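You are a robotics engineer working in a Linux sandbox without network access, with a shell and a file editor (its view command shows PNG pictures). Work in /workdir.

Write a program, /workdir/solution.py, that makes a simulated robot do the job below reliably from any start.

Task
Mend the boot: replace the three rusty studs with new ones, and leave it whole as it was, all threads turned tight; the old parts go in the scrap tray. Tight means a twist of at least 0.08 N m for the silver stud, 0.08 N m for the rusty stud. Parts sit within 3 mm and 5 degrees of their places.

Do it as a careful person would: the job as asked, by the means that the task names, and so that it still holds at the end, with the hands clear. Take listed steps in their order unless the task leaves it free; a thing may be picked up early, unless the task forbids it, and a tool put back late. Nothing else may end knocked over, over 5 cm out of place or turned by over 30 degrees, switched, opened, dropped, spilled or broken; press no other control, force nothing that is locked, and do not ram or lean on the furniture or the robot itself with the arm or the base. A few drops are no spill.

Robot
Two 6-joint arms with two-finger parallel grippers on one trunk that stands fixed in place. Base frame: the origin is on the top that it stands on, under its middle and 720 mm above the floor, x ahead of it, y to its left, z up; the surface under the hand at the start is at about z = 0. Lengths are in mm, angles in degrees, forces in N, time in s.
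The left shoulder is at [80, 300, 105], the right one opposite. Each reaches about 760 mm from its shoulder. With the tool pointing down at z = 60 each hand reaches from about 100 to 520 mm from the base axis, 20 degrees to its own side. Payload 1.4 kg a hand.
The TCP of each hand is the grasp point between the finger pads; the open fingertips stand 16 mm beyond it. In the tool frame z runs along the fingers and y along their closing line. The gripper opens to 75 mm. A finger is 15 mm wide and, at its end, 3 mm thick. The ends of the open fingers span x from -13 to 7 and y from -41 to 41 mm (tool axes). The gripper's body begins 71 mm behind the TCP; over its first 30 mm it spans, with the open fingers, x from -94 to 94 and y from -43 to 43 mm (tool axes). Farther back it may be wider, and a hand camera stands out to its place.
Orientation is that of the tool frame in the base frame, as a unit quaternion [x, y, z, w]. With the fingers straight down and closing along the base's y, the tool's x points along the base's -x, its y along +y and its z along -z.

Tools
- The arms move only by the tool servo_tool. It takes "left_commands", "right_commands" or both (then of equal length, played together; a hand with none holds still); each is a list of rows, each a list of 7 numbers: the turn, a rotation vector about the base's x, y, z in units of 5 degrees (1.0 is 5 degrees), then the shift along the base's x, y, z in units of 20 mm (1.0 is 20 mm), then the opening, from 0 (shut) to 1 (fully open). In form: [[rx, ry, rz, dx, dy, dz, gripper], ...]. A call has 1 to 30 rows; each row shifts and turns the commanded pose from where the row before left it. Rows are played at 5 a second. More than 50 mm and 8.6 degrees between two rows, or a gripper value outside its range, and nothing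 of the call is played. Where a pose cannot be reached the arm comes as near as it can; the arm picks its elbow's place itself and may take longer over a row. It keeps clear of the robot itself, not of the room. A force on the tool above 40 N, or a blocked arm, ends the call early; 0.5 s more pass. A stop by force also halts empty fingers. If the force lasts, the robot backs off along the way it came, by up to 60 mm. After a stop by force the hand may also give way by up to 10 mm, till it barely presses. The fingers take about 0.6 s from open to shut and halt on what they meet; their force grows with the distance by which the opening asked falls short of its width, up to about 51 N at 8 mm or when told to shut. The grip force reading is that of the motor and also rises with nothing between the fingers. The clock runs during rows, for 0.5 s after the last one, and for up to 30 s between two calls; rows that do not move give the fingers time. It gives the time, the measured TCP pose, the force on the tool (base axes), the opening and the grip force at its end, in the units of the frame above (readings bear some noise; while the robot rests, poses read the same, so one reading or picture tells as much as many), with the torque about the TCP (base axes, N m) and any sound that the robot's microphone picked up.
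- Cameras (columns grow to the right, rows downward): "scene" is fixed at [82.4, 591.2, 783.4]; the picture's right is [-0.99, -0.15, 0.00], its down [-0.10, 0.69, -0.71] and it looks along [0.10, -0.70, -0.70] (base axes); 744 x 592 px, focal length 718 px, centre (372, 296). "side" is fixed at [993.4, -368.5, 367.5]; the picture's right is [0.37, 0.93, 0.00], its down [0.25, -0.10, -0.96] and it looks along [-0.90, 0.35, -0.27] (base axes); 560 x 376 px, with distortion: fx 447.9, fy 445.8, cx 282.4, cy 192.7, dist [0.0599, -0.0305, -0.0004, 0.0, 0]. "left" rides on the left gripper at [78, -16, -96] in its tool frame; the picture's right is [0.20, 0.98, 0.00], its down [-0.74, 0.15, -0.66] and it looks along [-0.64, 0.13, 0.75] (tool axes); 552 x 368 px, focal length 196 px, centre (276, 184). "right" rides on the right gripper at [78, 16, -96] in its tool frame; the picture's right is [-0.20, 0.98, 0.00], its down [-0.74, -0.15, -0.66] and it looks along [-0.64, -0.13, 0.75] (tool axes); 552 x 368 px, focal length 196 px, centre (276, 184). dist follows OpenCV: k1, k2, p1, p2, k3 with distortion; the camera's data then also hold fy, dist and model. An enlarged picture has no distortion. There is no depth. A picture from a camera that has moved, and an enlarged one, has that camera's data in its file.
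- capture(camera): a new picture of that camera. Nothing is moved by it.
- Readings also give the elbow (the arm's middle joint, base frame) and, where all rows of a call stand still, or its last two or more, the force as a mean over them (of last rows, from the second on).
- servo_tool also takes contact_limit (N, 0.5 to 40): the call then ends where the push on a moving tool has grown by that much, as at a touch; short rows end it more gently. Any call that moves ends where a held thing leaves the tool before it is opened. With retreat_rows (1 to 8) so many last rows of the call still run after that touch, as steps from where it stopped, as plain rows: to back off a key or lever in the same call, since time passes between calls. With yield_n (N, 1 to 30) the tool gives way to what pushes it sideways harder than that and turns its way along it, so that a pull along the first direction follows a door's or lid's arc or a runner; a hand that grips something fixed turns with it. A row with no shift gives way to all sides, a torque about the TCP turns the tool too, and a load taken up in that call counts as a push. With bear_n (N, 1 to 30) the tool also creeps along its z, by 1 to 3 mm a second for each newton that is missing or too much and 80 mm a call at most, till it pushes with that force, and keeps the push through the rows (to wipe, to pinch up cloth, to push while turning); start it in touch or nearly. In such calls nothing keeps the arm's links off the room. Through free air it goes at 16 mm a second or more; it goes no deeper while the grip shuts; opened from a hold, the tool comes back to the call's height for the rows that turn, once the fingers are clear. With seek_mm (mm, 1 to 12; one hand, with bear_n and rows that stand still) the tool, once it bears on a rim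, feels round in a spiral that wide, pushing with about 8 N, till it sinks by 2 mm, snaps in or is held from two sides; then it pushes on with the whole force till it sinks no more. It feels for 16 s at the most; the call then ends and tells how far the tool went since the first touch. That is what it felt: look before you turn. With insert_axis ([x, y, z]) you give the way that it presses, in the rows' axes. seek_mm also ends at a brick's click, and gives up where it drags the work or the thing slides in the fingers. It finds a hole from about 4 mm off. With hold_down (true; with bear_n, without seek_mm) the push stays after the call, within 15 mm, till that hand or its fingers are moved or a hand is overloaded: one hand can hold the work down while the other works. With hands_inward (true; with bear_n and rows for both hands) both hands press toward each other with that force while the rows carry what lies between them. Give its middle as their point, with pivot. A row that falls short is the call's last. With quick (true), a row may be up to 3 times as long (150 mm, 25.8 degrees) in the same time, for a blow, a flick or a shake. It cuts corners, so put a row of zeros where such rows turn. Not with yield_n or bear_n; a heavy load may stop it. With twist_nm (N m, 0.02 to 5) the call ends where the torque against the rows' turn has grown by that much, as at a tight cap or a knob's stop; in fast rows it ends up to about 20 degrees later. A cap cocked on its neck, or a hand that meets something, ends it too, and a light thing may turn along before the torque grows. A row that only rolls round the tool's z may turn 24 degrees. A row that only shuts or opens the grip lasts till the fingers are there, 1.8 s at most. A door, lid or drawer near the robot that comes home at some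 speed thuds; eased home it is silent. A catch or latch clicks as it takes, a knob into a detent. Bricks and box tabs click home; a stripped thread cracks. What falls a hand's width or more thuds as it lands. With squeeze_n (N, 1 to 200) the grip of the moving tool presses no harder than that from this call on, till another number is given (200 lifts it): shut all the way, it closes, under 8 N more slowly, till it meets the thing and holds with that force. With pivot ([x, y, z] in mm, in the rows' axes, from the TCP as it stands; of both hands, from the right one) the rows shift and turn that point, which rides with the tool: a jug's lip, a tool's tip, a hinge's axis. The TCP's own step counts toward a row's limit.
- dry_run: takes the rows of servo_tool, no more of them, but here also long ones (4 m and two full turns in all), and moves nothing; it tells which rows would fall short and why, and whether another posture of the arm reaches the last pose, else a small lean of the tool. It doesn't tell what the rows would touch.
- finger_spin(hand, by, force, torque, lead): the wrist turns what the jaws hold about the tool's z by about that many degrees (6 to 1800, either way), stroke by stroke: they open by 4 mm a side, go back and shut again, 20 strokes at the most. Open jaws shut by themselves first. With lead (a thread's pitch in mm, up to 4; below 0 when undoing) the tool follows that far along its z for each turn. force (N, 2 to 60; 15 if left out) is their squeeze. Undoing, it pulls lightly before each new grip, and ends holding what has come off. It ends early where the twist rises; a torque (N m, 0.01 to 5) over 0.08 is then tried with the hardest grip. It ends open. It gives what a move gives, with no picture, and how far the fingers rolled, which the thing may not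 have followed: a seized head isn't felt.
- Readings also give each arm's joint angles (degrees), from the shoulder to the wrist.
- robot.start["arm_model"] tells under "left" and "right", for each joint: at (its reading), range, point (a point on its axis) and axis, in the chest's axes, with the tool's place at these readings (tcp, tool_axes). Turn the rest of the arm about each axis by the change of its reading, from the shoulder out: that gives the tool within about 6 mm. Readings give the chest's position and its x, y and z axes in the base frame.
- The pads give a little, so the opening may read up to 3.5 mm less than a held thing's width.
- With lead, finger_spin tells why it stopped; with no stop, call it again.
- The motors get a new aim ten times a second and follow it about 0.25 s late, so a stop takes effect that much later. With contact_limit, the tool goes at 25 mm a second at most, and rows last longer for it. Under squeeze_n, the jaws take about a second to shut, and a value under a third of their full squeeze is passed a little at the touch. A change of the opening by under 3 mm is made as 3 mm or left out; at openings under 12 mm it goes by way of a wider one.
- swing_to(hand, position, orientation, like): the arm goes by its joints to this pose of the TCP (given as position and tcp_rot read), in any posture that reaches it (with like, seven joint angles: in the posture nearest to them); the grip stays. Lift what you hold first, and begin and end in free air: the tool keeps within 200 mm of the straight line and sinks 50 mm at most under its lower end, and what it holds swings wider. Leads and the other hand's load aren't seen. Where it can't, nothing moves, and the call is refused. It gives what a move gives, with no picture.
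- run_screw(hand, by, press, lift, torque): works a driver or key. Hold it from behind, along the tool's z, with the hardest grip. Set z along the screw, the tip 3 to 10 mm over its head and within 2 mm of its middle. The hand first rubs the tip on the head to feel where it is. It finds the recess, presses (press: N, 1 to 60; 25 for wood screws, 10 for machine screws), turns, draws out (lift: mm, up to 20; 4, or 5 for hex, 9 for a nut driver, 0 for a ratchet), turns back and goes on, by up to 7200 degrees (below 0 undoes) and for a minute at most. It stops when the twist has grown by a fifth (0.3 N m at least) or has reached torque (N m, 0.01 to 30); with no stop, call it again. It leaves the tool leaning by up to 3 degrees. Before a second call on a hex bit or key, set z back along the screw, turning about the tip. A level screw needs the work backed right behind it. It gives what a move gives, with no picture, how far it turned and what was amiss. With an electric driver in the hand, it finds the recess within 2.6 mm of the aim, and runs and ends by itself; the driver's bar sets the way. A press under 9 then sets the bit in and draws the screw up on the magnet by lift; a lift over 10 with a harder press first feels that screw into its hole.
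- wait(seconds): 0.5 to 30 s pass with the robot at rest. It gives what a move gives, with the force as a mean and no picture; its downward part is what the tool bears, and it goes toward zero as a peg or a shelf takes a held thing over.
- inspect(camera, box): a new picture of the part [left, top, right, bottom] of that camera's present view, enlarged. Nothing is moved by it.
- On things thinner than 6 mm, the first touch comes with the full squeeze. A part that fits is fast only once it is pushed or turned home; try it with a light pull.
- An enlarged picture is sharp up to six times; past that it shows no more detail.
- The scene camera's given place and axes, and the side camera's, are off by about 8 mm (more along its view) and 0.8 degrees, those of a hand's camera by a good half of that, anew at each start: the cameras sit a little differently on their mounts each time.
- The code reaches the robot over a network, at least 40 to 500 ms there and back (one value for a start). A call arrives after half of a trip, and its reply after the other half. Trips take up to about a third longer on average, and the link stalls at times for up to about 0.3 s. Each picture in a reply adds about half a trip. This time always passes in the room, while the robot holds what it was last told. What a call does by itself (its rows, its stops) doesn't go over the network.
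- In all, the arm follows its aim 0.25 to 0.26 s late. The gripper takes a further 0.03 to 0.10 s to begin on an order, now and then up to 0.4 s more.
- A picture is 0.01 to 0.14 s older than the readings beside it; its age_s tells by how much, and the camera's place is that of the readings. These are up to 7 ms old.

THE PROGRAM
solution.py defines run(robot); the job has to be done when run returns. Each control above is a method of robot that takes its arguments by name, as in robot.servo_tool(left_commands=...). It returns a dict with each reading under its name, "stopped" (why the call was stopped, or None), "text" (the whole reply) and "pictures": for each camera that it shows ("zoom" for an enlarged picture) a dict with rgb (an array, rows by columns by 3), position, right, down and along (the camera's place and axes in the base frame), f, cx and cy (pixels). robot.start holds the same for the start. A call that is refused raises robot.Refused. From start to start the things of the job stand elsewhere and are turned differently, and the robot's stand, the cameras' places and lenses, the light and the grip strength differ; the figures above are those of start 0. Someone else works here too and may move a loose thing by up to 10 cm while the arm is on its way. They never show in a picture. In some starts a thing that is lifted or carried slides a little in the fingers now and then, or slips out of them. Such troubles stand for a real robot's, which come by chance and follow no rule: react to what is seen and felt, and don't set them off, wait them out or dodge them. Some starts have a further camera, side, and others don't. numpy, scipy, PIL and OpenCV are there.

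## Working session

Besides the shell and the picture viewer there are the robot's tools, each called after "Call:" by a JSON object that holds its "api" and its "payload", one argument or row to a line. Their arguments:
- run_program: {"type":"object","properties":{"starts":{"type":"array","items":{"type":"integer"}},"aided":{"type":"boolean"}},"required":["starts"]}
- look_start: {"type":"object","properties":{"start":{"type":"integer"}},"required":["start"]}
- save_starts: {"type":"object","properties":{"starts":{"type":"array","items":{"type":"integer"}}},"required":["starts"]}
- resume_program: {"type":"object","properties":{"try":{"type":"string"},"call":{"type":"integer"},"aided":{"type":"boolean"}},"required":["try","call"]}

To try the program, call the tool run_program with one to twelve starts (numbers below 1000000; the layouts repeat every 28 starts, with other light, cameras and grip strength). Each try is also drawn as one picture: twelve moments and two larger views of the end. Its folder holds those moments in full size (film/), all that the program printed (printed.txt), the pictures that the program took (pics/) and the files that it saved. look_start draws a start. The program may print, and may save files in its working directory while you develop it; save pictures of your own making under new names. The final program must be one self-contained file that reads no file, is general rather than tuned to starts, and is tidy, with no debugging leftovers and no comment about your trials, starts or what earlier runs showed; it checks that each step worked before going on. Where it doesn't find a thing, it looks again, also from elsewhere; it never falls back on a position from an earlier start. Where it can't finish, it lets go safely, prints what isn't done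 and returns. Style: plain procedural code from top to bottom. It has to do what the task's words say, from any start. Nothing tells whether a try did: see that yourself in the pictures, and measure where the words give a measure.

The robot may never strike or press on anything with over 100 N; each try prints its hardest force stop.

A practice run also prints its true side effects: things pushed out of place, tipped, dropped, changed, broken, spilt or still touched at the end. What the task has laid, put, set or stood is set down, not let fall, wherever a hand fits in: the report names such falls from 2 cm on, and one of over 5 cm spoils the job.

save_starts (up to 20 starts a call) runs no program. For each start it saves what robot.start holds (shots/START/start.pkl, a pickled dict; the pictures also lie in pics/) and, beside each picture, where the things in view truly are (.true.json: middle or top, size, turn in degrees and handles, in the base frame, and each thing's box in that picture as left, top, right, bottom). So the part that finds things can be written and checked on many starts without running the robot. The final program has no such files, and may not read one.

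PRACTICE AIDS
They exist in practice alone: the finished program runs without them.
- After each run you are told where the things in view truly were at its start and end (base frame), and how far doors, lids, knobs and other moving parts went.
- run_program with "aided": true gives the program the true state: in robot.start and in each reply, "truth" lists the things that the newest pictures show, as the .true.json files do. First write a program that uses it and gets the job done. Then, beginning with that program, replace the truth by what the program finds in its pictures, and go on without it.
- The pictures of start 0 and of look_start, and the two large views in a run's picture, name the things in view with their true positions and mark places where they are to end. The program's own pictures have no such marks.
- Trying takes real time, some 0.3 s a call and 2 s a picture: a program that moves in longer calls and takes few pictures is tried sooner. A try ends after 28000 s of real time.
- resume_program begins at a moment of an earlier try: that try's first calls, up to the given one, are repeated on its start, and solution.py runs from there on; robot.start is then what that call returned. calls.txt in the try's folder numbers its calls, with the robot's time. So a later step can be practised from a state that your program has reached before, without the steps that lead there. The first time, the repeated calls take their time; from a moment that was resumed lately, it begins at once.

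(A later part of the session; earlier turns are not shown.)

Call:
{"api": "run_program", "payload": {
  "starts": [448,449,450,451,452,453,454,455,456,457,458,459],
  "aided": false
}}

```text
start 448: the program ran to its end; ended at 1234 s after 735 calls; force stops 0; side effects: none; picture: runs/038_start448/film.png
truly, at the start (base frame, mm): football boot middle [147.0, 11.0, 57.0], turned -83.0 degrees; silver stud middle [266.0, -432.0, 9.0], turned 24.0 degrees; silver stud middle [157.0, 112.0, 120.0], turned -83.0 degrees; silver stud middle [120.0, -17.0, 120.0], turned -83.0 degrees; silver stud middle [200.0, -413.0, 9.0], turned -180.0 degrees; silver stud middle [264.0, -169.0, 9.0], turned 124.0 degrees; silver stud middle [183.0, -66.0, 120.0], turned -83.0 degrees; rusty stud middle [114.0, 106.0, 120.0], turned -83.0 degrees; rusty stud middle [180.0, -9.0, 120.0], turned -83.0 degrees; rusty stud middle [131.0, -73.0, 120.0], turned -83.0 degrees; scrap tray top [375.0, -305.0, 12.0], turned -90.0 degrees; black right sandal middle [416.0, 310.0, 40.0], turned 136.0 degrees; scrap tray middle [375.0, -305.0, 19.0], turned -90.0 degrees; stud board middle [335.0, -305.0, 9.0], turned -90.0 degrees; pale blue toothbrush middle [415.0, 141.0, 7.0], turned 95.0 degrees; steel pump dish middle [630.0, 292.0, 95.0], slid to -0.0 (shut 0.0, open 6.0)
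truly, at the end (base frame, mm): football boot middle [147.0, 11.0, 57.0], turned -83.0 degrees; silver stud middle [180.0, -9.0, 120.0], turned 85.0 degrees; silver stud middle [157.0, 112.0, 120.0], turned -83.0 degrees; silver stud middle [121.0, -17.0, 120.0], turned -83.0 degrees; silver stud middle [132.0, -73.0, 120.0], turned -92.0 degrees; silver stud middle [114.0, 107.0, 120.0], turned 172.0 degrees; silver stud middle [183.0, -66.0, 120.0], turned -83.0 degrees; rusty stud middle [371.0, -317.0, 21.0], turned 104.0 degrees; rusty stud middle [362.0, -264.0, 24.0], turned 120.0 degrees; rusty stud middle [387.0, -280.0, 21.0], turned 82.0 degrees; scrap tray top [375.0, -305.0, 12.0], turned -90.0 degrees; stud board middle [335.0, -305.0, 9.0], turned -90.0 degrees; scrap tray middle [375.0, -305.0, 19.0], turned -90.0 degrees; cream brush cup middle [310.0, -520.0, 48.0], turned -90.0 degrees; black right sandal middle [416.0, 310.0, 40.0], turned 136.0 degrees; sponge middle [450.0, -560.0, 16.0]
truly, parts that move: steel pump dish slides from 0 (shut) to 6 (open) mm: -0 at the start, -0 to -0 on the way, -0 at the end
The boot is mended.

start 449: the program ran to its end; ended at 1393 s after 847 calls; force stops 0; side effects: none; picture: runs/038_start449/film.png
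truly, at the start (base frame, mm): football boot middle [153.0, -22.0, 57.0], turned -106.0 degrees; silver stud middle [209.0, -384.0, 9.0], turned -96.0 degrees; silver stud middle [201.0, 66.0, 120.0], turned -106.0 degrees; silver stud middle [117.0, -38.0, 120.0], turned -106.0 degrees; silver stud middle [320.0, -212.0, 9.0], turned -115.0 degrees; silver stud middle [249.0, -484.0, 9.0], turned -106.0 degrees; silver stud middle [156.0, -108.0, 120.0], turned -106.0 degrees; rusty stud middle [159.0, 78.0, 120.0], turned -106.0 degrees; rusty stud middle [175.0, -54.0, 120.0], turned -106.0 degrees; rusty stud middle [106.0, -94.0, 120.0], turned -106.0 degrees; scrap tray top [368.0, -349.0, 12.0], turned 49.0 degrees; black right sandal middle [416.0, 260.0, 40.0], turned 136.0 degrees; scrap tray middle [368.0, -349.0, 19.0], turned 49.0 degrees; stud board middle [332.0, -368.0, 9.0], turned -87.0 degrees; cotton swab middle [568.0, 389.0, 27.0], turned -74.0 degrees; cotton swab middle [565.0, 396.0, 23.0], turned -99.0 degrees
truly, at the end (base frame, mm): football boot middle [153.0, -22.0, 57.0], turned -106.0 degrees; silver stud middle [175.0, -54.0, 120.0], turned 107.0 degrees; silver stud middle [201.0, 67.0, 120.0], turned -106.0 degrees; silver stud middle [118.0, -38.0, 120.0], turned -106.0 degrees; silver stud middle [159.0, 78.0, 120.0], turned -63.0 degrees; silver stud middle [106.0, -94.0, 120.0], turned -152.0 degrees; silver stud middle [156.0, -108.0, 120.0], turned -106.0 degrees; rusty stud middle [372.0, -369.0, 21.0], turned -13.0 degrees; rusty stud middle [368.0, -321.0, 24.0], turned -129.0 degrees; rusty stud middle [321.0, -367.0, 24.0], turned 111.0 degrees; scrap tray top [368.0, -349.0, 12.0], turned 49.0 degrees; stud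 board middle [332.0, -368.0, 9.0], turned -87.0 degrees; scrap tray middle [368.0, -349.0, 19.0], turned 49.0 degrees; black right sandal middle [416.0, 260.0, 40.0], turned 136.0 degrees; cream brush cup middle [310.0, -570.0, 48.0], turned -90.0 degrees; cotton swab middle [565.0, 396.0, 23.0], turned -99.0 degrees
truly, parts that move: steel pump dish slides from 0 (shut) to 6 (open) mm: -0 at the start, -0 to -0 on the way, -0 at the end
The boot is mended.

start 450: the program ran to its end; ended at 1232 s after 756 calls; force stops 0; side effects: none; picture: runs/038_start450/film.png
truly, at the start (base frame, mm): football boot middle [199.0, 50.0, 57.0], turned -98.0 degrees; silver stud middle [302.0, -332.0, 17.0], turned -89.0 degrees; silver stud middle [234.0, 144.0, 120.0], turned -98.0 degrees; silver stud middle [165.0, 30.0, 120.0], turned -98.0 degrees; silver stud middle [244.0, -159.0, 10.0], turned -19.0 degrees; silver stud middle [215.0, -288.0, 9.0], turned -132.0 degrees; silver stud middle [212.0, -35.0, 120.0], turned -98.0 degrees; rusty stud middle [192.0, 150.0, 120.0], turned -98.0 degrees; rusty stud middle [225.0, 21.0, 120.0], turned -98.0 degrees; rusty stud middle [161.0, -27.0, 120.0], turned -98.0 degrees; scrap tray top [387.0, -178.0, 12.0], turned 40.0 degrees; black right sandal middle [416.0, 360.0, 40.0], turned 136.0 degrees; pale blue toothbrush middle [415.0, 191.0, 7.0], turned 95.0 degrees; stud board middle [334.0, -263.0, 9.0], turned -87.0 degrees; scrap tray middle [387.0, -178.0, 19.0], turned 40.0 degrees; cream brush cup middle [310.0, -470.0, 48.0], turned -90.0 degrees
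truly, at the end (base frame, mm): football boot middle [198.0, 50.0, 57.0], turned -98.0 degrees; silver stud middle [161.0, -27.0, 120.0], turned -94.0 degrees; silver stud middle [234.0, 144.0, 120.0], turned -98.0 degrees; silver stud middle [165.0, 30.0, 120.0], turned -98.0 degrees; silver stud middle [225.0, 22.0, 120.0], turned -2.0 degrees; silver stud middle [191.0, 151.0, 120.0], turned -178.0 degrees; silver stud middle [212.0, -34.0, 120.0], turned -98.0 degrees; rusty stud middle [367.0, -186.0, 21.0], turned -101.0 degrees; rusty stud middle [401.0, -183.0, 21.0], turned -94.0 degrees; rusty stud middle [421.0, -128.0, 22.0], turned 105.0 degrees; scrap tray top [387.0, -178.0, 12.0], turned 40.0 degrees; stud board middle [334.0, -263.0, 9.0], turned -87.0 degrees; cream brush cup middle [310.0, -470.0, 48.0], turned -90.0 degrees; black right sandal middle [416.0, 360.0, 40.0], turned 136.0 degrees; scrap tray middle [387.0, -178.0, 19.0], turned 40.0 degrees; sponge middle [450.0, -510.0, 16.0]
The boot is mended.

start 451: the program ran to its end; ended at 1439 s after 881 calls; force stops 0; side effects: none; picture: runs/038_start451/film.png
truly, at the start (base frame, mm): football boot middle [196.0, 57.0, 57.0], turned -86.0 degrees; silver stud middle [232.0, -287.0, 9.0], turned 91.0 degrees; silver stud middle [212.0, 157.0, 120.0], turned -86.0 degrees; silver stud middle [168.0, 31.0, 120.0], turned -86.0 degrees; silver stud middle [228.0, -115.0, 9.0], turned -60.0 degrees; silver stud middle [340.0, -369.0, 9.0], turned 179.0 degrees; silver stud middle [227.0, -22.0, 120.0], turned -86.0 degrees; rusty stud middle [169.0, 154.0, 120.0], turned -86.0 degrees; rusty stud middle [228.0, 35.0, 120.0], turned -86.0 degrees; rusty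 stud middle [175.0, -26.0, 120.0], turned -86.0 degrees; scrap tray top [430.0, -236.0, 12.0], turned -88.0 degrees; black right sandal middle [416.0, 360.0, 40.0], turned 136.0 degrees; scrap tray middle [430.0, -236.0, 19.0], turned -88.0 degrees; stud board middle [390.0, -237.0, 9.0], turned -88.0 degrees; pale blue toothbrush middle [415.0, 191.0, 7.0], turned 95.0 degrees; cream brush cup middle [310.0, -470.0, 48.0], turned -90.0 degrees
truly, at the end (base frame, mm): football boot middle [196.0, 57.0, 57.0], turned -86.0 degrees; silver stud middle [168.0, 154.0, 120.0], turned -109.0 degrees; silver stud middle [211.0, 157.0, 120.0], turned -86.0 degrees; silver stud middle [167.0, 31.0, 120.0], turned -86.0 degrees; silver stud middle [175.0, -26.0, 120.0], turned 4.0 degrees; silver stud middle [227.0, 35.0, 120.0], turned -14.0 degrees; silver stud middle [227.0, -22.0, 120.0], turned -86.0 degrees; rusty stud middle [434.0, -228.0, 21.0], turned -142.0 degrees; rusty stud middle [427.0, -272.0, 21.0], turned 149.0 degrees; rusty stud middle [405.0, -203.0, 24.0], turned 30.0 degrees; scrap tray top [430.0, -236.0, 12.0], turned -88.0 degrees; cream brush cup middle [310.0, -470.0, 48.0], turned -90.0 degrees; stud board middle [390.0, -237.0, 9.0], turned -88.0 degrees; black right sandal middle [416.0, 360.0, 40.0], turned 136.0 degrees; scrap tray middle [430.0, -236.0, 19.0], turned -88.0 degrees; sponge middle [450.0, -510.0, 16.0]
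put_in: a stud is not where it was seen
The boot is mended.

start 452: the program ran to its end; ended at 1431 s after 799 calls; force stops 0; side effects: none; picture: runs/038_start452/film.png
truly, at the start (base frame, mm): football boot middle [188.0, 31.0, 57.0], turned -63.0 degrees; silver stud middle [235.0, -336.0, 17.0], turned 59.0 degrees; silver stud middle [163.0, 128.0, 120.0], turned -63.0 degrees; silver stud middle [172.0, -5.0, 120.0], turned -63.0 degrees; silver stud middle [208.0, -259.0, 9.0], turned 93.0 degrees; silver stud middle [310.0, -398.0, 9.0], turned 15.0 degrees; silver stud middle [248.0, -30.0, 120.0], turned -63.0 degrees; rusty stud middle [125.0, 109.0, 120.0], turned -63.0 degrees; rusty stud middle [226.0, 22.0, 120.0], turned -63.0 degrees; rusty stud middle [201.0, -54.0, 120.0], turned -63.0 degrees; scrap tray top [383.0, -226.0, 12.0], turned 19.0 degrees; black right sandal middle [416.0, 360.0, 40.0], turned 136.0 degrees; scrap tray middle [383.0, -226.0, 19.0], turned 19.0 degrees; stud board middle [335.0, -255.0, 9.0], turned -90.0 degrees; pale blue toothbrush middle [415.0, 191.0, 7.0], turned 95.0 degrees; black sandal sole middle [569.0, -288.0, 15.0], turned -89.0 degrees
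truly, at the end (base frame, mm): football boot middle [187.0, 31.0, 57.0], turned -64.0 degrees; silver stud middle [199.0, -53.0, 120.0], turned -148.0 degrees; silver stud middle [163.0, 129.0, 120.0], turned -64.0 degrees; silver stud middle [171.0, -4.0, 120.0], turned -64.0 degrees; silver stud middle [125.0, 110.0, 120.0], turned -86.0 degrees; silver stud middle [225.0, 22.0, 120.0], turned 10.0 degrees; silver stud middle [246.0, -31.0, 120.0], turned -64.0 degrees; rusty stud middle [351.0, -239.0, 22.0], turned -4.0 degrees; rusty stud middle [384.0, -206.0, 21.0], turned 130.0 degrees; rusty stud middle [422.0, -239.0, 21.0], turned 129.0 degrees; scrap tray top [383.0, -226.0, 12.0], turned 20.0 degrees; cream brush cup middle [310.0, -470.0, 48.0], turned -90.0 degrees; stud board middle [335.0, -255.0, 9.0], turned -90.0 degrees; scrap tray middle [383.0, -226.0, 19.0], turned 20.0 degrees; black right sandal middle [416.0, 360.0, 40.0], turned 136.0 degrees; sponge middle [450.0, -510.0, 16.0]
truly, parts that move: steel pump dish slides from 0 (shut) to 6 (open) mm: -0 at the start, -0 to -0 on the way, -0 at the end
The boot is mended.

start 453: the program ran to its end; ended at 1413 s after 814 calls; force stops 0; side effects: none; picture: runs/038_start453/film.png
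truly, at the start (base frame, mm): football boot middle [149.0, 56.0, 57.0], turned -75.0 degrees; silver stud middle [346.0, -349.0, 17.0], turned 37.0 degrees; silver stud middle [143.0, 157.0, 120.0], turned -75.0 degrees; silver stud middle [126.0, 24.0, 120.0], turned -75.0 degrees; silver stud middle [204.0, -345.0, 9.0], turned 59.0 degrees; silver stud middle [229.0, -139.0, 9.0], turned 2.0 degrees; silver stud middle [195.0, -16.0, 120.0], turned -75.0 degrees; rusty stud middle [102.0, 145.0, 120.0], turned -75.0 degrees; rusty stud middle [184.0, 40.0, 120.0], turned -75.0 degrees; rusty stud middle [145.0, -30.0, 120.0], turned -75.0 degrees; scrap tray top [431.0, -185.0, 12.0], turned 117.0 degrees; black right sandal middle [416.0, 360.0, 40.0], turned 136.0 degrees; stud board middle [398.0, -254.0, 9.0], turned -86.0 degrees; pale blue toothbrush middle [415.0, 191.0, 7.0], turned 95.0 degrees; scrap tray middle [431.0, -185.0, 19.0], turned 117.0 degrees; cream brush cup middle [310.0, -470.0, 48.0], turned -90.0 degrees
truly, at the end (base frame, mm): football boot middle [148.0, 56.0, 57.0], turned -75.0 degrees; silver stud middle [145.0, -30.0, 120.0], turned -126.0 degrees; silver stud middle [143.0, 156.0, 120.0], turned -75.0 degrees; silver stud middle [126.0, 24.0, 120.0], turned -75.0 degrees; silver stud middle [184.0, 40.0, 120.0], turned -117.0 degrees; silver stud middle [102.0, 145.0, 120.0], turned -165.0 degrees; silver stud middle [195.0, -16.0, 120.0], turned -75.0 degrees; rusty stud middle [431.0, -200.0, 21.0], turned -110.0 degrees; rusty stud middle [397.0, -161.0, 24.0], turned 97.0 degrees; rusty stud middle [426.0, -172.0, 21.0], turned -146.0 degrees; scrap tray top [431.0, -185.0, 12.0], turned 117.0 degrees; cream brush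 cup middle [310.0, -470.0, 48.0], turned -90.0 degrees; stud board middle [398.0, -254.0, 9.0], turned -86.0 degrees; black right sandal middle [416.0, 360.0, 40.0], turned 136.0 degrees; scrap tray middle [431.0, -185.0, 19.0], turned 117.0 degrees; sponge middle [450.0, -510.0, 16.0]
truly, parts that move: steel pump dish slides from 0 (shut) to 6 (open) mm: -0 at the start, -0 to -0 on the way, -0 at the end
The boot is mended.

start 454: the program ran to its end; ended at 1225 s after 765 calls; force stops 0; side effects: none; picture: runs/038_start454/film.png
truly, at the start (base frame, mm): football boot middle [225.0, 54.0, 57.0], turned -95.0 degrees; silver stud middle [218.0, -122.0, 9.0], turned 167.0 degrees; silver stud middle [255.0, 150.0, 120.0], turned -95.0 degrees; silver stud middle [193.0, 32.0, 120.0], turned -95.0 degrees; silver stud middle [204.0, -215.0, 9.0], turned -77.0 degrees; silver stud middle [264.0, -378.0, 9.0], turned 28.0 degrees; silver stud middle [243.0, -29.0, 120.0], turned -95.0 degrees; rusty stud middle [212.0, 154.0, 120.0], turned -95.0 degrees; rusty stud middle [252.0, 27.0, 120.0], turned -95.0 degrees; rusty stud middle [191.0, -25.0, 120.0], turned -95.0 degrees; scrap tray top [427.0, -214.0, 12.0], turned -81.0 degrees; black right sandal middle [416.0, 360.0, 40.0], turned 136.0 degrees; scrap tray middle [427.0, -214.0, 19.0], turned -81.0 degrees; stud board middle [388.0, -220.0, 9.0], turned -81.0 degrees; pale blue toothbrush middle [415.0, 191.0, 7.0], turned 95.0 degrees; cream brush cup middle [310.0, -470.0, 48.0], turned -90.0 degrees
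truly, at the end (base frame, mm): football boot middle [225.0, 54.0, 57.0], turned -95.0 degrees; silver stud middle [212.0, 154.0, 120.0], turned -141.0 degrees; silver stud middle [255.0, 151.0, 120.0], turned -95.0 degrees; silver stud middle [193.0, 32.0, 120.0], turned -95.0 degrees; silver stud middle [192.0, -25.0, 120.0], turned -131.0 degrees; silver stud middle [253.0, 27.0, 120.0], turned -135.0 degrees; silver stud middle [244.0, -29.0, 120.0], turned -95.0 degrees; rusty stud middle [426.0, -219.0, 21.0], turned -124.0 degrees; rusty stud middle [430.0, -264.0, 21.0], turned -84.0 degrees; rusty stud middle [399.0, -182.0, 24.0], turned 72.0 degrees; scrap tray top [427.0, -214.0, 12.0], turned -81.0 degrees; cream brush cup middle [310.0, -470.0, 48.0], turned -90.0 degrees; black right sandal middle [416.0, 360.0, 40.0], turned 136.0 degrees; stud board middle [388.0, -220.0, 9.0], turned -81.0 degrees; scrap tray middle [427.0, -214.0, 19.0], turned -81.0 degrees; sponge middle [450.0, -510.0, 16.0]
truly, parts that move: steel pump dish slides from 0 (shut) to 6 (open) mm: -0 at the start, -0 to -0 on the way, -0 at the end
The boot is mended.

start 455: the program ran to its end; ended at 1568 s after 841 calls; force stops 0; side effects: none; picture: runs/038_start455/film.png
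truly, at the start (base frame, mm): football boot middle [174.0, 46.0, 57.0], turned -62.0 degrees; silver stud middle [377.0, -119.0, 9.0], turned 95.0 degrees; silver stud middle [146.0, 143.0, 120.0], turned -62.0 degrees; silver stud middle [159.0, 10.0, 120.0], turned -62.0 degrees; silver stud middle [203.0, -228.0, 9.0], turned 71.0 degrees; silver stud middle [242.0, -190.0, 17.0], turned 145.0 degrees; silver stud middle [235.0, -13.0, 120.0], turned -62.0 degrees; rusty stud middle [108.0, 123.0, 120.0], turned -62.0 degrees; rusty stud middle [212.0, 39.0, 120.0], turned -62.0 degrees; rusty stud middle [190.0, -38.0, 120.0], turned -62.0 degrees; scrap tray top [388.0, -265.0, 12.0], turned -90.0 degrees; scrap tray middle [388.0, -265.0, 19.0], turned -90.0 degrees; black right sandal middle [416.0, 360.0, 40.0], turned 136.0 degrees; stud board middle [348.0, -265.0, 9.0], turned -90.0 degrees; pale blue toothbrush middle [415.0, 191.0, 7.0], turned 95.0 degrees; cream brush cup middle [310.0, -470.0, 48.0], turned -90.0 degrees
truly, at the end (base frame, mm): football boot middle [173.0, 46.0, 57.0], turned -61.0 degrees; silver stud middle [211.0, 39.0, 120.0], turned -111.0 degrees; silver stud middle [143.0, 142.0, 120.0], turned -61.0 degrees; silver stud middle [158.0, 10.0, 120.0], turned -61.0 degrees; silver stud middle [106.0, 121.0, 120.0], turned -117.0 degrees; silver stud middle [190.0, -38.0, 120.0], turned 166.0 degrees; silver stud middle [235.0, -13.0, 120.0], turned -61.0 degrees; rusty stud middle [369.0, -265.0, 22.0], turned -10.0 degrees; rusty stud middle [382.0, -300.0, 21.0], turned 174.0 degrees; rusty stud middle [394.0, -225.0, 21.0], turned 38.0 degrees; scrap tray top [388.0, -265.0, 12.0], turned -90.0 degrees; cream brush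 cup middle [310.0, -470.0, 48.0], turned -90.0 degrees; stud board middle [348.0, -265.0, 9.0], turned -90.0 degrees; scrap tray middle [388.0, -265.0, 19.0], turned -90.0 degrees; black right sandal middle [416.0, 360.0, 40.0], turned 136.0 degrees; sponge middle [450.0, -510.0, 16.0]
truly, parts that move: steel pump dish slides from 0 (shut) to 6 (open) mm: -0 at the start, -0 to -0 on the way, -0 at the end
The boot is mended.

start 456: the program ran to its end; ended at 1793 s after 951 calls; force stops 0; side effects: none; picture: runs/038_start456/film.png
truly, at the start (base frame, mm): football boot middle [236.0, 24.0, 57.0], turned -44.0 degrees; silver stud middle [214.0, -301.0, 10.0], turned 153.0 degrees; silver stud middle [180.0, 108.0, 120.0], turned -44.0 degrees; silver stud middle [232.0, -14.0, 120.0], turned -44.0 degrees; silver stud middle [211.0, -349.0, 9.0], turned -140.0 degrees; silver stud middle [227.0, -389.0, 9.0], turned 34.0 degrees; silver stud middle [312.0, -14.0, 120.0], turned -44.0 degrees; rusty stud middle [150.0, 78.0, 120.0], turned -44.0 degrees; rusty stud middle [274.0, 29.0, 120.0], turned -44.0 degrees; rusty stud middle [276.0, -51.0, 120.0], turned -44.0 degrees; scrap tray top [375.0, -255.0, 12.0], turned -90.0 degrees; scrap tray middle [375.0, -255.0, 19.0], turned -90.0 degrees; black right sandal middle [416.0, 360.0, 40.0], turned 136.0 degrees; stud board middle [335.0, -255.0, 9.0], turned -90.0 degrees; pale blue toothbrush middle [415.0, 191.0, 7.0], turned 95.0 degrees; cream brush cup middle [310.0, -470.0, 48.0], turned -90.0 degrees
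truly, at the end (base frame, mm): football boot middle [234.0, 23.0, 57.0], turned -44.0 degrees; silver stud middle [273.0, 27.0, 120.0], turned -170.0 degrees; silver stud middle [178.0, 106.0, 120.0], turned -44.0 degrees; silver stud middle [231.0, -16.0, 120.0], turned -44.0 degrees; silver stud middle [275.0, -53.0, 120.0], turned -121.0 degrees; silver stud middle [148.0, 75.0, 120.0], turned -130.0 degrees; silver stud middle [311.0, -15.0, 120.0], turned -44.0 degrees; rusty stud middle [373.0, -256.0, 21.0], turned -175.0 degrees; rusty stud middle [367.0, -281.0, 21.0], turned -95.0 degrees; rusty stud middle [354.0, -218.0, 24.0], turned -172.0 degrees; scrap tray top [374.0, -254.0, 12.0], turned -91.0 degrees; cream brush cup middle [310.0, -470.0, 48.0], turned -90.0 degrees; stud board middle [334.0, -253.0, 9.0], turned -91.0 degrees; scrap tray middle [374.0, -254.0, 19.0], turned -91.0 degrees; black right sandal middle [416.0, 360.0, 40.0], turned 136.0 degrees; sponge middle [450.0, -510.0, 16.0]
put_in: a stud is not where it was seen
The boot is mended.

start 457: the program ran to its end; ended at 1285 s after 812 calls; force stops 0; side effects: none; picture: runs/038_start457/film.png
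truly, at the start (base frame, mm): football boot middle [223.0, 47.0, 57.0], turned -81.0 degrees; silver stud middle [307.0, -102.0, 9.0], turned -96.0 degrees; silver stud middle [229.0, 147.0, 120.0], turned -81.0 degrees; silver stud middle [198.0, 18.0, 120.0], turned -81.0 degrees; silver stud middle [235.0, -109.0, 9.0], turned -121.0 degrees; silver stud middle [280.0, -387.0, 9.0], turned -4.0 degrees; silver stud middle [262.0, -29.0, 120.0], turned -81.0 degrees; rusty stud middle [186.0, 140.0, 120.0], turned -81.0 degrees; rusty stud middle [257.0, 28.0, 120.0], turned -81.0 degrees; rusty stud middle [211.0, -38.0, 120.0], turned -81.0 degrees; scrap tray top [412.0, -237.0, 12.0], turned -97.0 degrees; black right sandal middle [416.0, 360.0, 40.0], turned 136.0 degrees; scrap tray middle [412.0, -237.0, 19.0], turned -97.0 degrees; stud board middle [373.0, -232.0, 9.0], turned -97.0 degrees; pale blue toothbrush middle [415.0, 191.0, 7.0], turned 95.0 degrees; cream brush cup middle [310.0, -470.0, 48.0], turned -90.0 degrees
truly, at the end (base frame, mm): football boot middle [224.0, 47.0, 57.0], turned -81.0 degrees; silver stud middle [211.0, -38.0, 120.0], turned -14.0 degrees; silver stud middle [229.0, 147.0, 120.0], turned -81.0 degrees; silver stud middle [198.0, 18.0, 120.0], turned -81.0 degrees; silver stud middle [257.0, 27.0, 120.0], turned -22.0 degrees; silver stud middle [186.0, 140.0, 120.0], turned -134.0 degrees; silver stud middle [263.0, -29.0, 120.0], turned -81.0 degrees; rusty stud middle [415.0, -232.0, 21.0], turned -164.0 degrees; rusty stud middle [393.0, -270.0, 22.0], turned 137.0 degrees; rusty stud middle [383.0, -192.0, 21.0], turned 111.0 degrees; scrap tray top [412.0, -237.0, 12.0], turned -97.0 degrees; cream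 brush cup middle [310.0, -470.0, 48.0], turned -90.0 degrees; stud board middle [373.0, -232.0, 9.0], turned -97.0 degrees; black right sandal middle [416.0, 360.0, 40.0], turned 136.0 degrees; scrap tray middle [412.0, -237.0, 19.0], turned -97.0 degrees; sponge middle [450.0, -510.0, 16.0]
The boot is mended.

start 458: the program ran to its end; ended at 1450 s after 789 calls; force stops 0; side effects: none; picture: runs/038_start458/film.png
truly, at the start (base frame, mm): football boot middle [194.0, 32.0, 57.0], turned -69.0 degrees; silver stud middle [190.0, -395.0, 9.0], turned -66.0 degrees; silver stud middle [179.0, 132.0, 120.0], turned -69.0 degrees; silver stud middle [175.0, -2.0, 120.0], turned -69.0 degrees; silver stud middle [213.0, -152.0, 17.0], turned -88.0 degrees; silver stud middle [310.0, -107.0, 9.0], turned -2.0 degrees; silver stud middle [247.0, -35.0, 120.0], turned -69.0 degrees; rusty stud middle [139.0, 116.0, 120.0], turned -69.0 degrees; rusty stud middle [231.0, 20.0, 120.0], turned -69.0 degrees; rusty stud middle [199.0, -53.0, 120.0], turned -69.0 degrees; scrap tray top [327.0, -253.0, 12.0], turned -95.0 degrees; black right sandal middle [366.0, 360.0, 40.0], turned 136.0 degrees; scrap tray middle [327.0, -253.0, 19.0], turned -95.0 degrees; pale blue toothbrush middle [365.0, 191.0, 7.0], turned 95.0 degrees; black sandal sole middle [503.0, -286.0, 15.0], turned -91.0 degrees; stud board middle [288.0, -250.0, 9.0], turned -95.0 degrees
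truly, at the end (base frame, mm): football boot middle [194.0, 32.0, 57.0], turned -69.0 degrees; silver stud middle [231.0, 20.0, 120.0], turned -118.0 degrees; silver stud middle [180.0, 132.0, 120.0], turned -69.0 degrees; silver stud middle [175.0, -1.0, 120.0], turned -69.0 degrees; silver stud middle [199.0, -53.0, 120.0], turned 179.0 degrees; silver stud middle [139.0, 117.0, 120.0], turned 1.0 degrees; silver stud middle [247.0, -35.0, 120.0], turned -69.0 degrees; rusty stud middle [333.0, -254.0, 24.0], turned 10.0 degrees; rusty stud middle [294.0, -211.0, 21.0], turned 13.0 degrees; rusty stud middle [312.0, -289.0, 24.0], turned 111.0 degrees; scrap tray top [328.0, -253.0, 12.0], turned -95.0 degrees; scrap tray middle [328.0, -253.0, 19.0], turned -95.0 degrees; stud board middle [288.0, -250.0, 9.0], turned -95.0 degrees; cream brush cup middle [260.0, -470.0, 48.0], turned -90.0 degrees; black right sandal middle [366.0, 360.0, 40.0], turned 136.0 degrees; sponge middle [400.0, -510.0, 16.0]
truly, parts that move: steel pump dish slides from 0 (shut) to 6 (open) mm: -0 at the start, -0 to -0 on the way, -0 at the end
The boot is mended.

start 459: the program ran to its end; ended at 1320 s after 777 calls; force stops 0; side effects: none; picture: runs/038_start459/film.png
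truly, at the start (base frame, mm): football boot middle [178.0, 94.0, 57.0], turned -87.0 degrees; silver stud middle [259.0, -266.0, 17.0], turned -127.0 degrees; silver stud middle [195.0, 193.0, 120.0], turned -87.0 degrees; silver stud middle [149.0, 68.0, 120.0], turned -87.0 degrees; silver stud middle [341.0, -363.0, 9.0], turned -99.0 degrees; silver stud middle [308.0, -335.0, 17.0], turned 76.0 degrees; silver stud middle [208.0, 14.0, 120.0], turned -87.0 degrees; rusty stud middle [152.0, 191.0, 120.0], turned -87.0 degrees; rusty stud middle [209.0, 71.0, 120.0], turned -87.0 degrees; rusty stud middle [156.0, 11.0, 120.0], turned -87.0 degrees; scrap tray top [419.0, -180.0, 12.0], turned 173.0 degrees; black right sandal middle [416.0, 360.0, 40.0], turned 136.0 degrees; stud board middle [372.0, -254.0, 9.0], turned -102.0 degrees; pale blue toothbrush middle [415.0, 191.0, 7.0], turned 95.0 degrees; scrap tray middle [419.0, -180.0, 19.0], turned 173.0 degrees; cream brush cup middle [310.0, -470.0, 48.0], turned -90.0 degrees
truly, at the end (base frame, mm): football boot middle [178.0, 94.0, 57.0], turned -87.0 degrees; silver stud middle [209.0, 71.0, 120.0], turned -88.0 degrees; silver stud middle [194.0, 194.0, 120.0], turned -87.0 degrees; silver stud middle [149.0, 68.0, 120.0], turned -87.0 degrees; silver stud middle [151.0, 191.0, 120.0], turned -131.0 degrees; silver stud middle [156.0, 11.0, 120.0], turned -127.0 degrees; silver stud middle [208.0, 14.0, 120.0], turned -87.0 degrees; rusty stud middle [413.0, -177.0, 24.0], turned 18.0 degrees; rusty stud middle [434.0, -188.0, 21.0], turned -14.0 degrees; rusty stud middle [360.0, -193.0, 21.0], turned 82.0 degrees; scrap tray top [419.0, -180.0, 12.0], turned 173.0 degrees; cream brush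 cup middle [310.0, -470.0, 48.0], turned -90.0 degrees; stud board middle [372.0, -254.0, 9.0], turned -102.0 degrees; black right sandal middle [416.0, 360.0, 40.0], turned 136.0 degrees; scrap tray middle [419.0, -180.0, 19.0], turned 173.0 degrees; sponge middle [450.0, -510.0, 16.0]
truly, parts that move: steel pump dish slides from 0 (shut) to 6 (open) mm: -0 at the start, -0 to -0 on the way, -0 at the end
The boot is mended.
```

```bash
cd /workdir; cmp solution.py runs/038_start448/solution.py && echo same; ls runs/038_start456; head -c 1200 runs/038_start456/calls.txt; echo; for d in runs/038_start*; do echo "$d $(grep -ciE 'thud|crack|sound|left the tool|slip' $d/calls.txt) $(grep -c 'torque grew' $d/calls.txt) | $(tr '\n' ';' < $d/printed.txt)"; done
```

```text
same
calls.txt
film
film.png
pics
printed.txt
solution.py
1 0.3 s inspect
2 2.4 s inspect
3 4.3 s capture
4 9.6 s servo_tool
5 13.1 s servo_tool
6 13.6 s capture
7 16.0 s servo_tool
8 16.4 s capture
9 21.0 s servo_tool
10 21.4 s capture
11 27.4 s servo_tool
12 27.8 s capture
13 34.5 s capture
14 38.5 s servo_tool
15 42.6 s servo_tool
16 43.0 s capture
17 45.5 s servo_tool
18 46.6 s servo_tool
19 47.0 s capture
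20 47.7 s inspect
21 49.5 s servo_tool
22 50.8 s servo_tool
23 52.8 s servo_tool
24 53.2 s capture
25 54.6 s servo_tool
26 56.5 s servo_tool
27 63.2 s servo_tool
28 64.8 s servo_tool
29 67.7 s servo_tool
30 68.1 s capture
31 70.5 s servo_tool
32 74.7 s servo_tool
33 76.2 s servo_tool
34 79.2 s servo_tool
35 79.6 s capture
36 81.9 s servo_tool
37 86.1 s servo_tool
38 87.5 s servo_tool
39 90.5 s servo_tool
40 90.8 s capture
41 92.2 s servo_tool
42 94.3 s servo_tool
43 98.5 s servo_tool
44 100.0 s servo_tool
45 102.9 s servo_tool
46 103.3 s capture
47 104.7 s servo_tool
48 106.7 s servo_tool
49 110.7 s servo_tool
50 112.2 s servo_tool
51 115.1 s servo_tool
52 115.6 s capture
53 117.8 s servo_tool
54 121.9 s servo_tool
55 123.4 s servo_tool
56 126.3 s servo_tool
57 126.8 s capture
58 129.2 s servo_tool
59 133.3 s servo_tool
60 134.8 s s
runs/038_start448 0 0 | The boot is mended.;
runs/038_start449 0 0 | The boot is mended.;
runs/038_start450 0 0 | The boot is mended.;
runs/038_start451 0 0 | put_in: a stud is not where it was seen;The boot is mended.;
runs/038_start452 0 0 | The boot is mended.;
runs/038_start453 0 0 | The boot is mended.;
runs/038_start454 0 0 | The boot is mended.;
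runs/038_start455 0 0 | The boot is mended.;
runs/038_start456 0 0 | put_in: a stud is not where it was seen;The boot is mended.;
runs/038_start457 0 0 | The boot is mended.;
runs/038_start458 0 0 | The boot is mended.;
runs/038_start459 0 0 | The boot is mended.;
```

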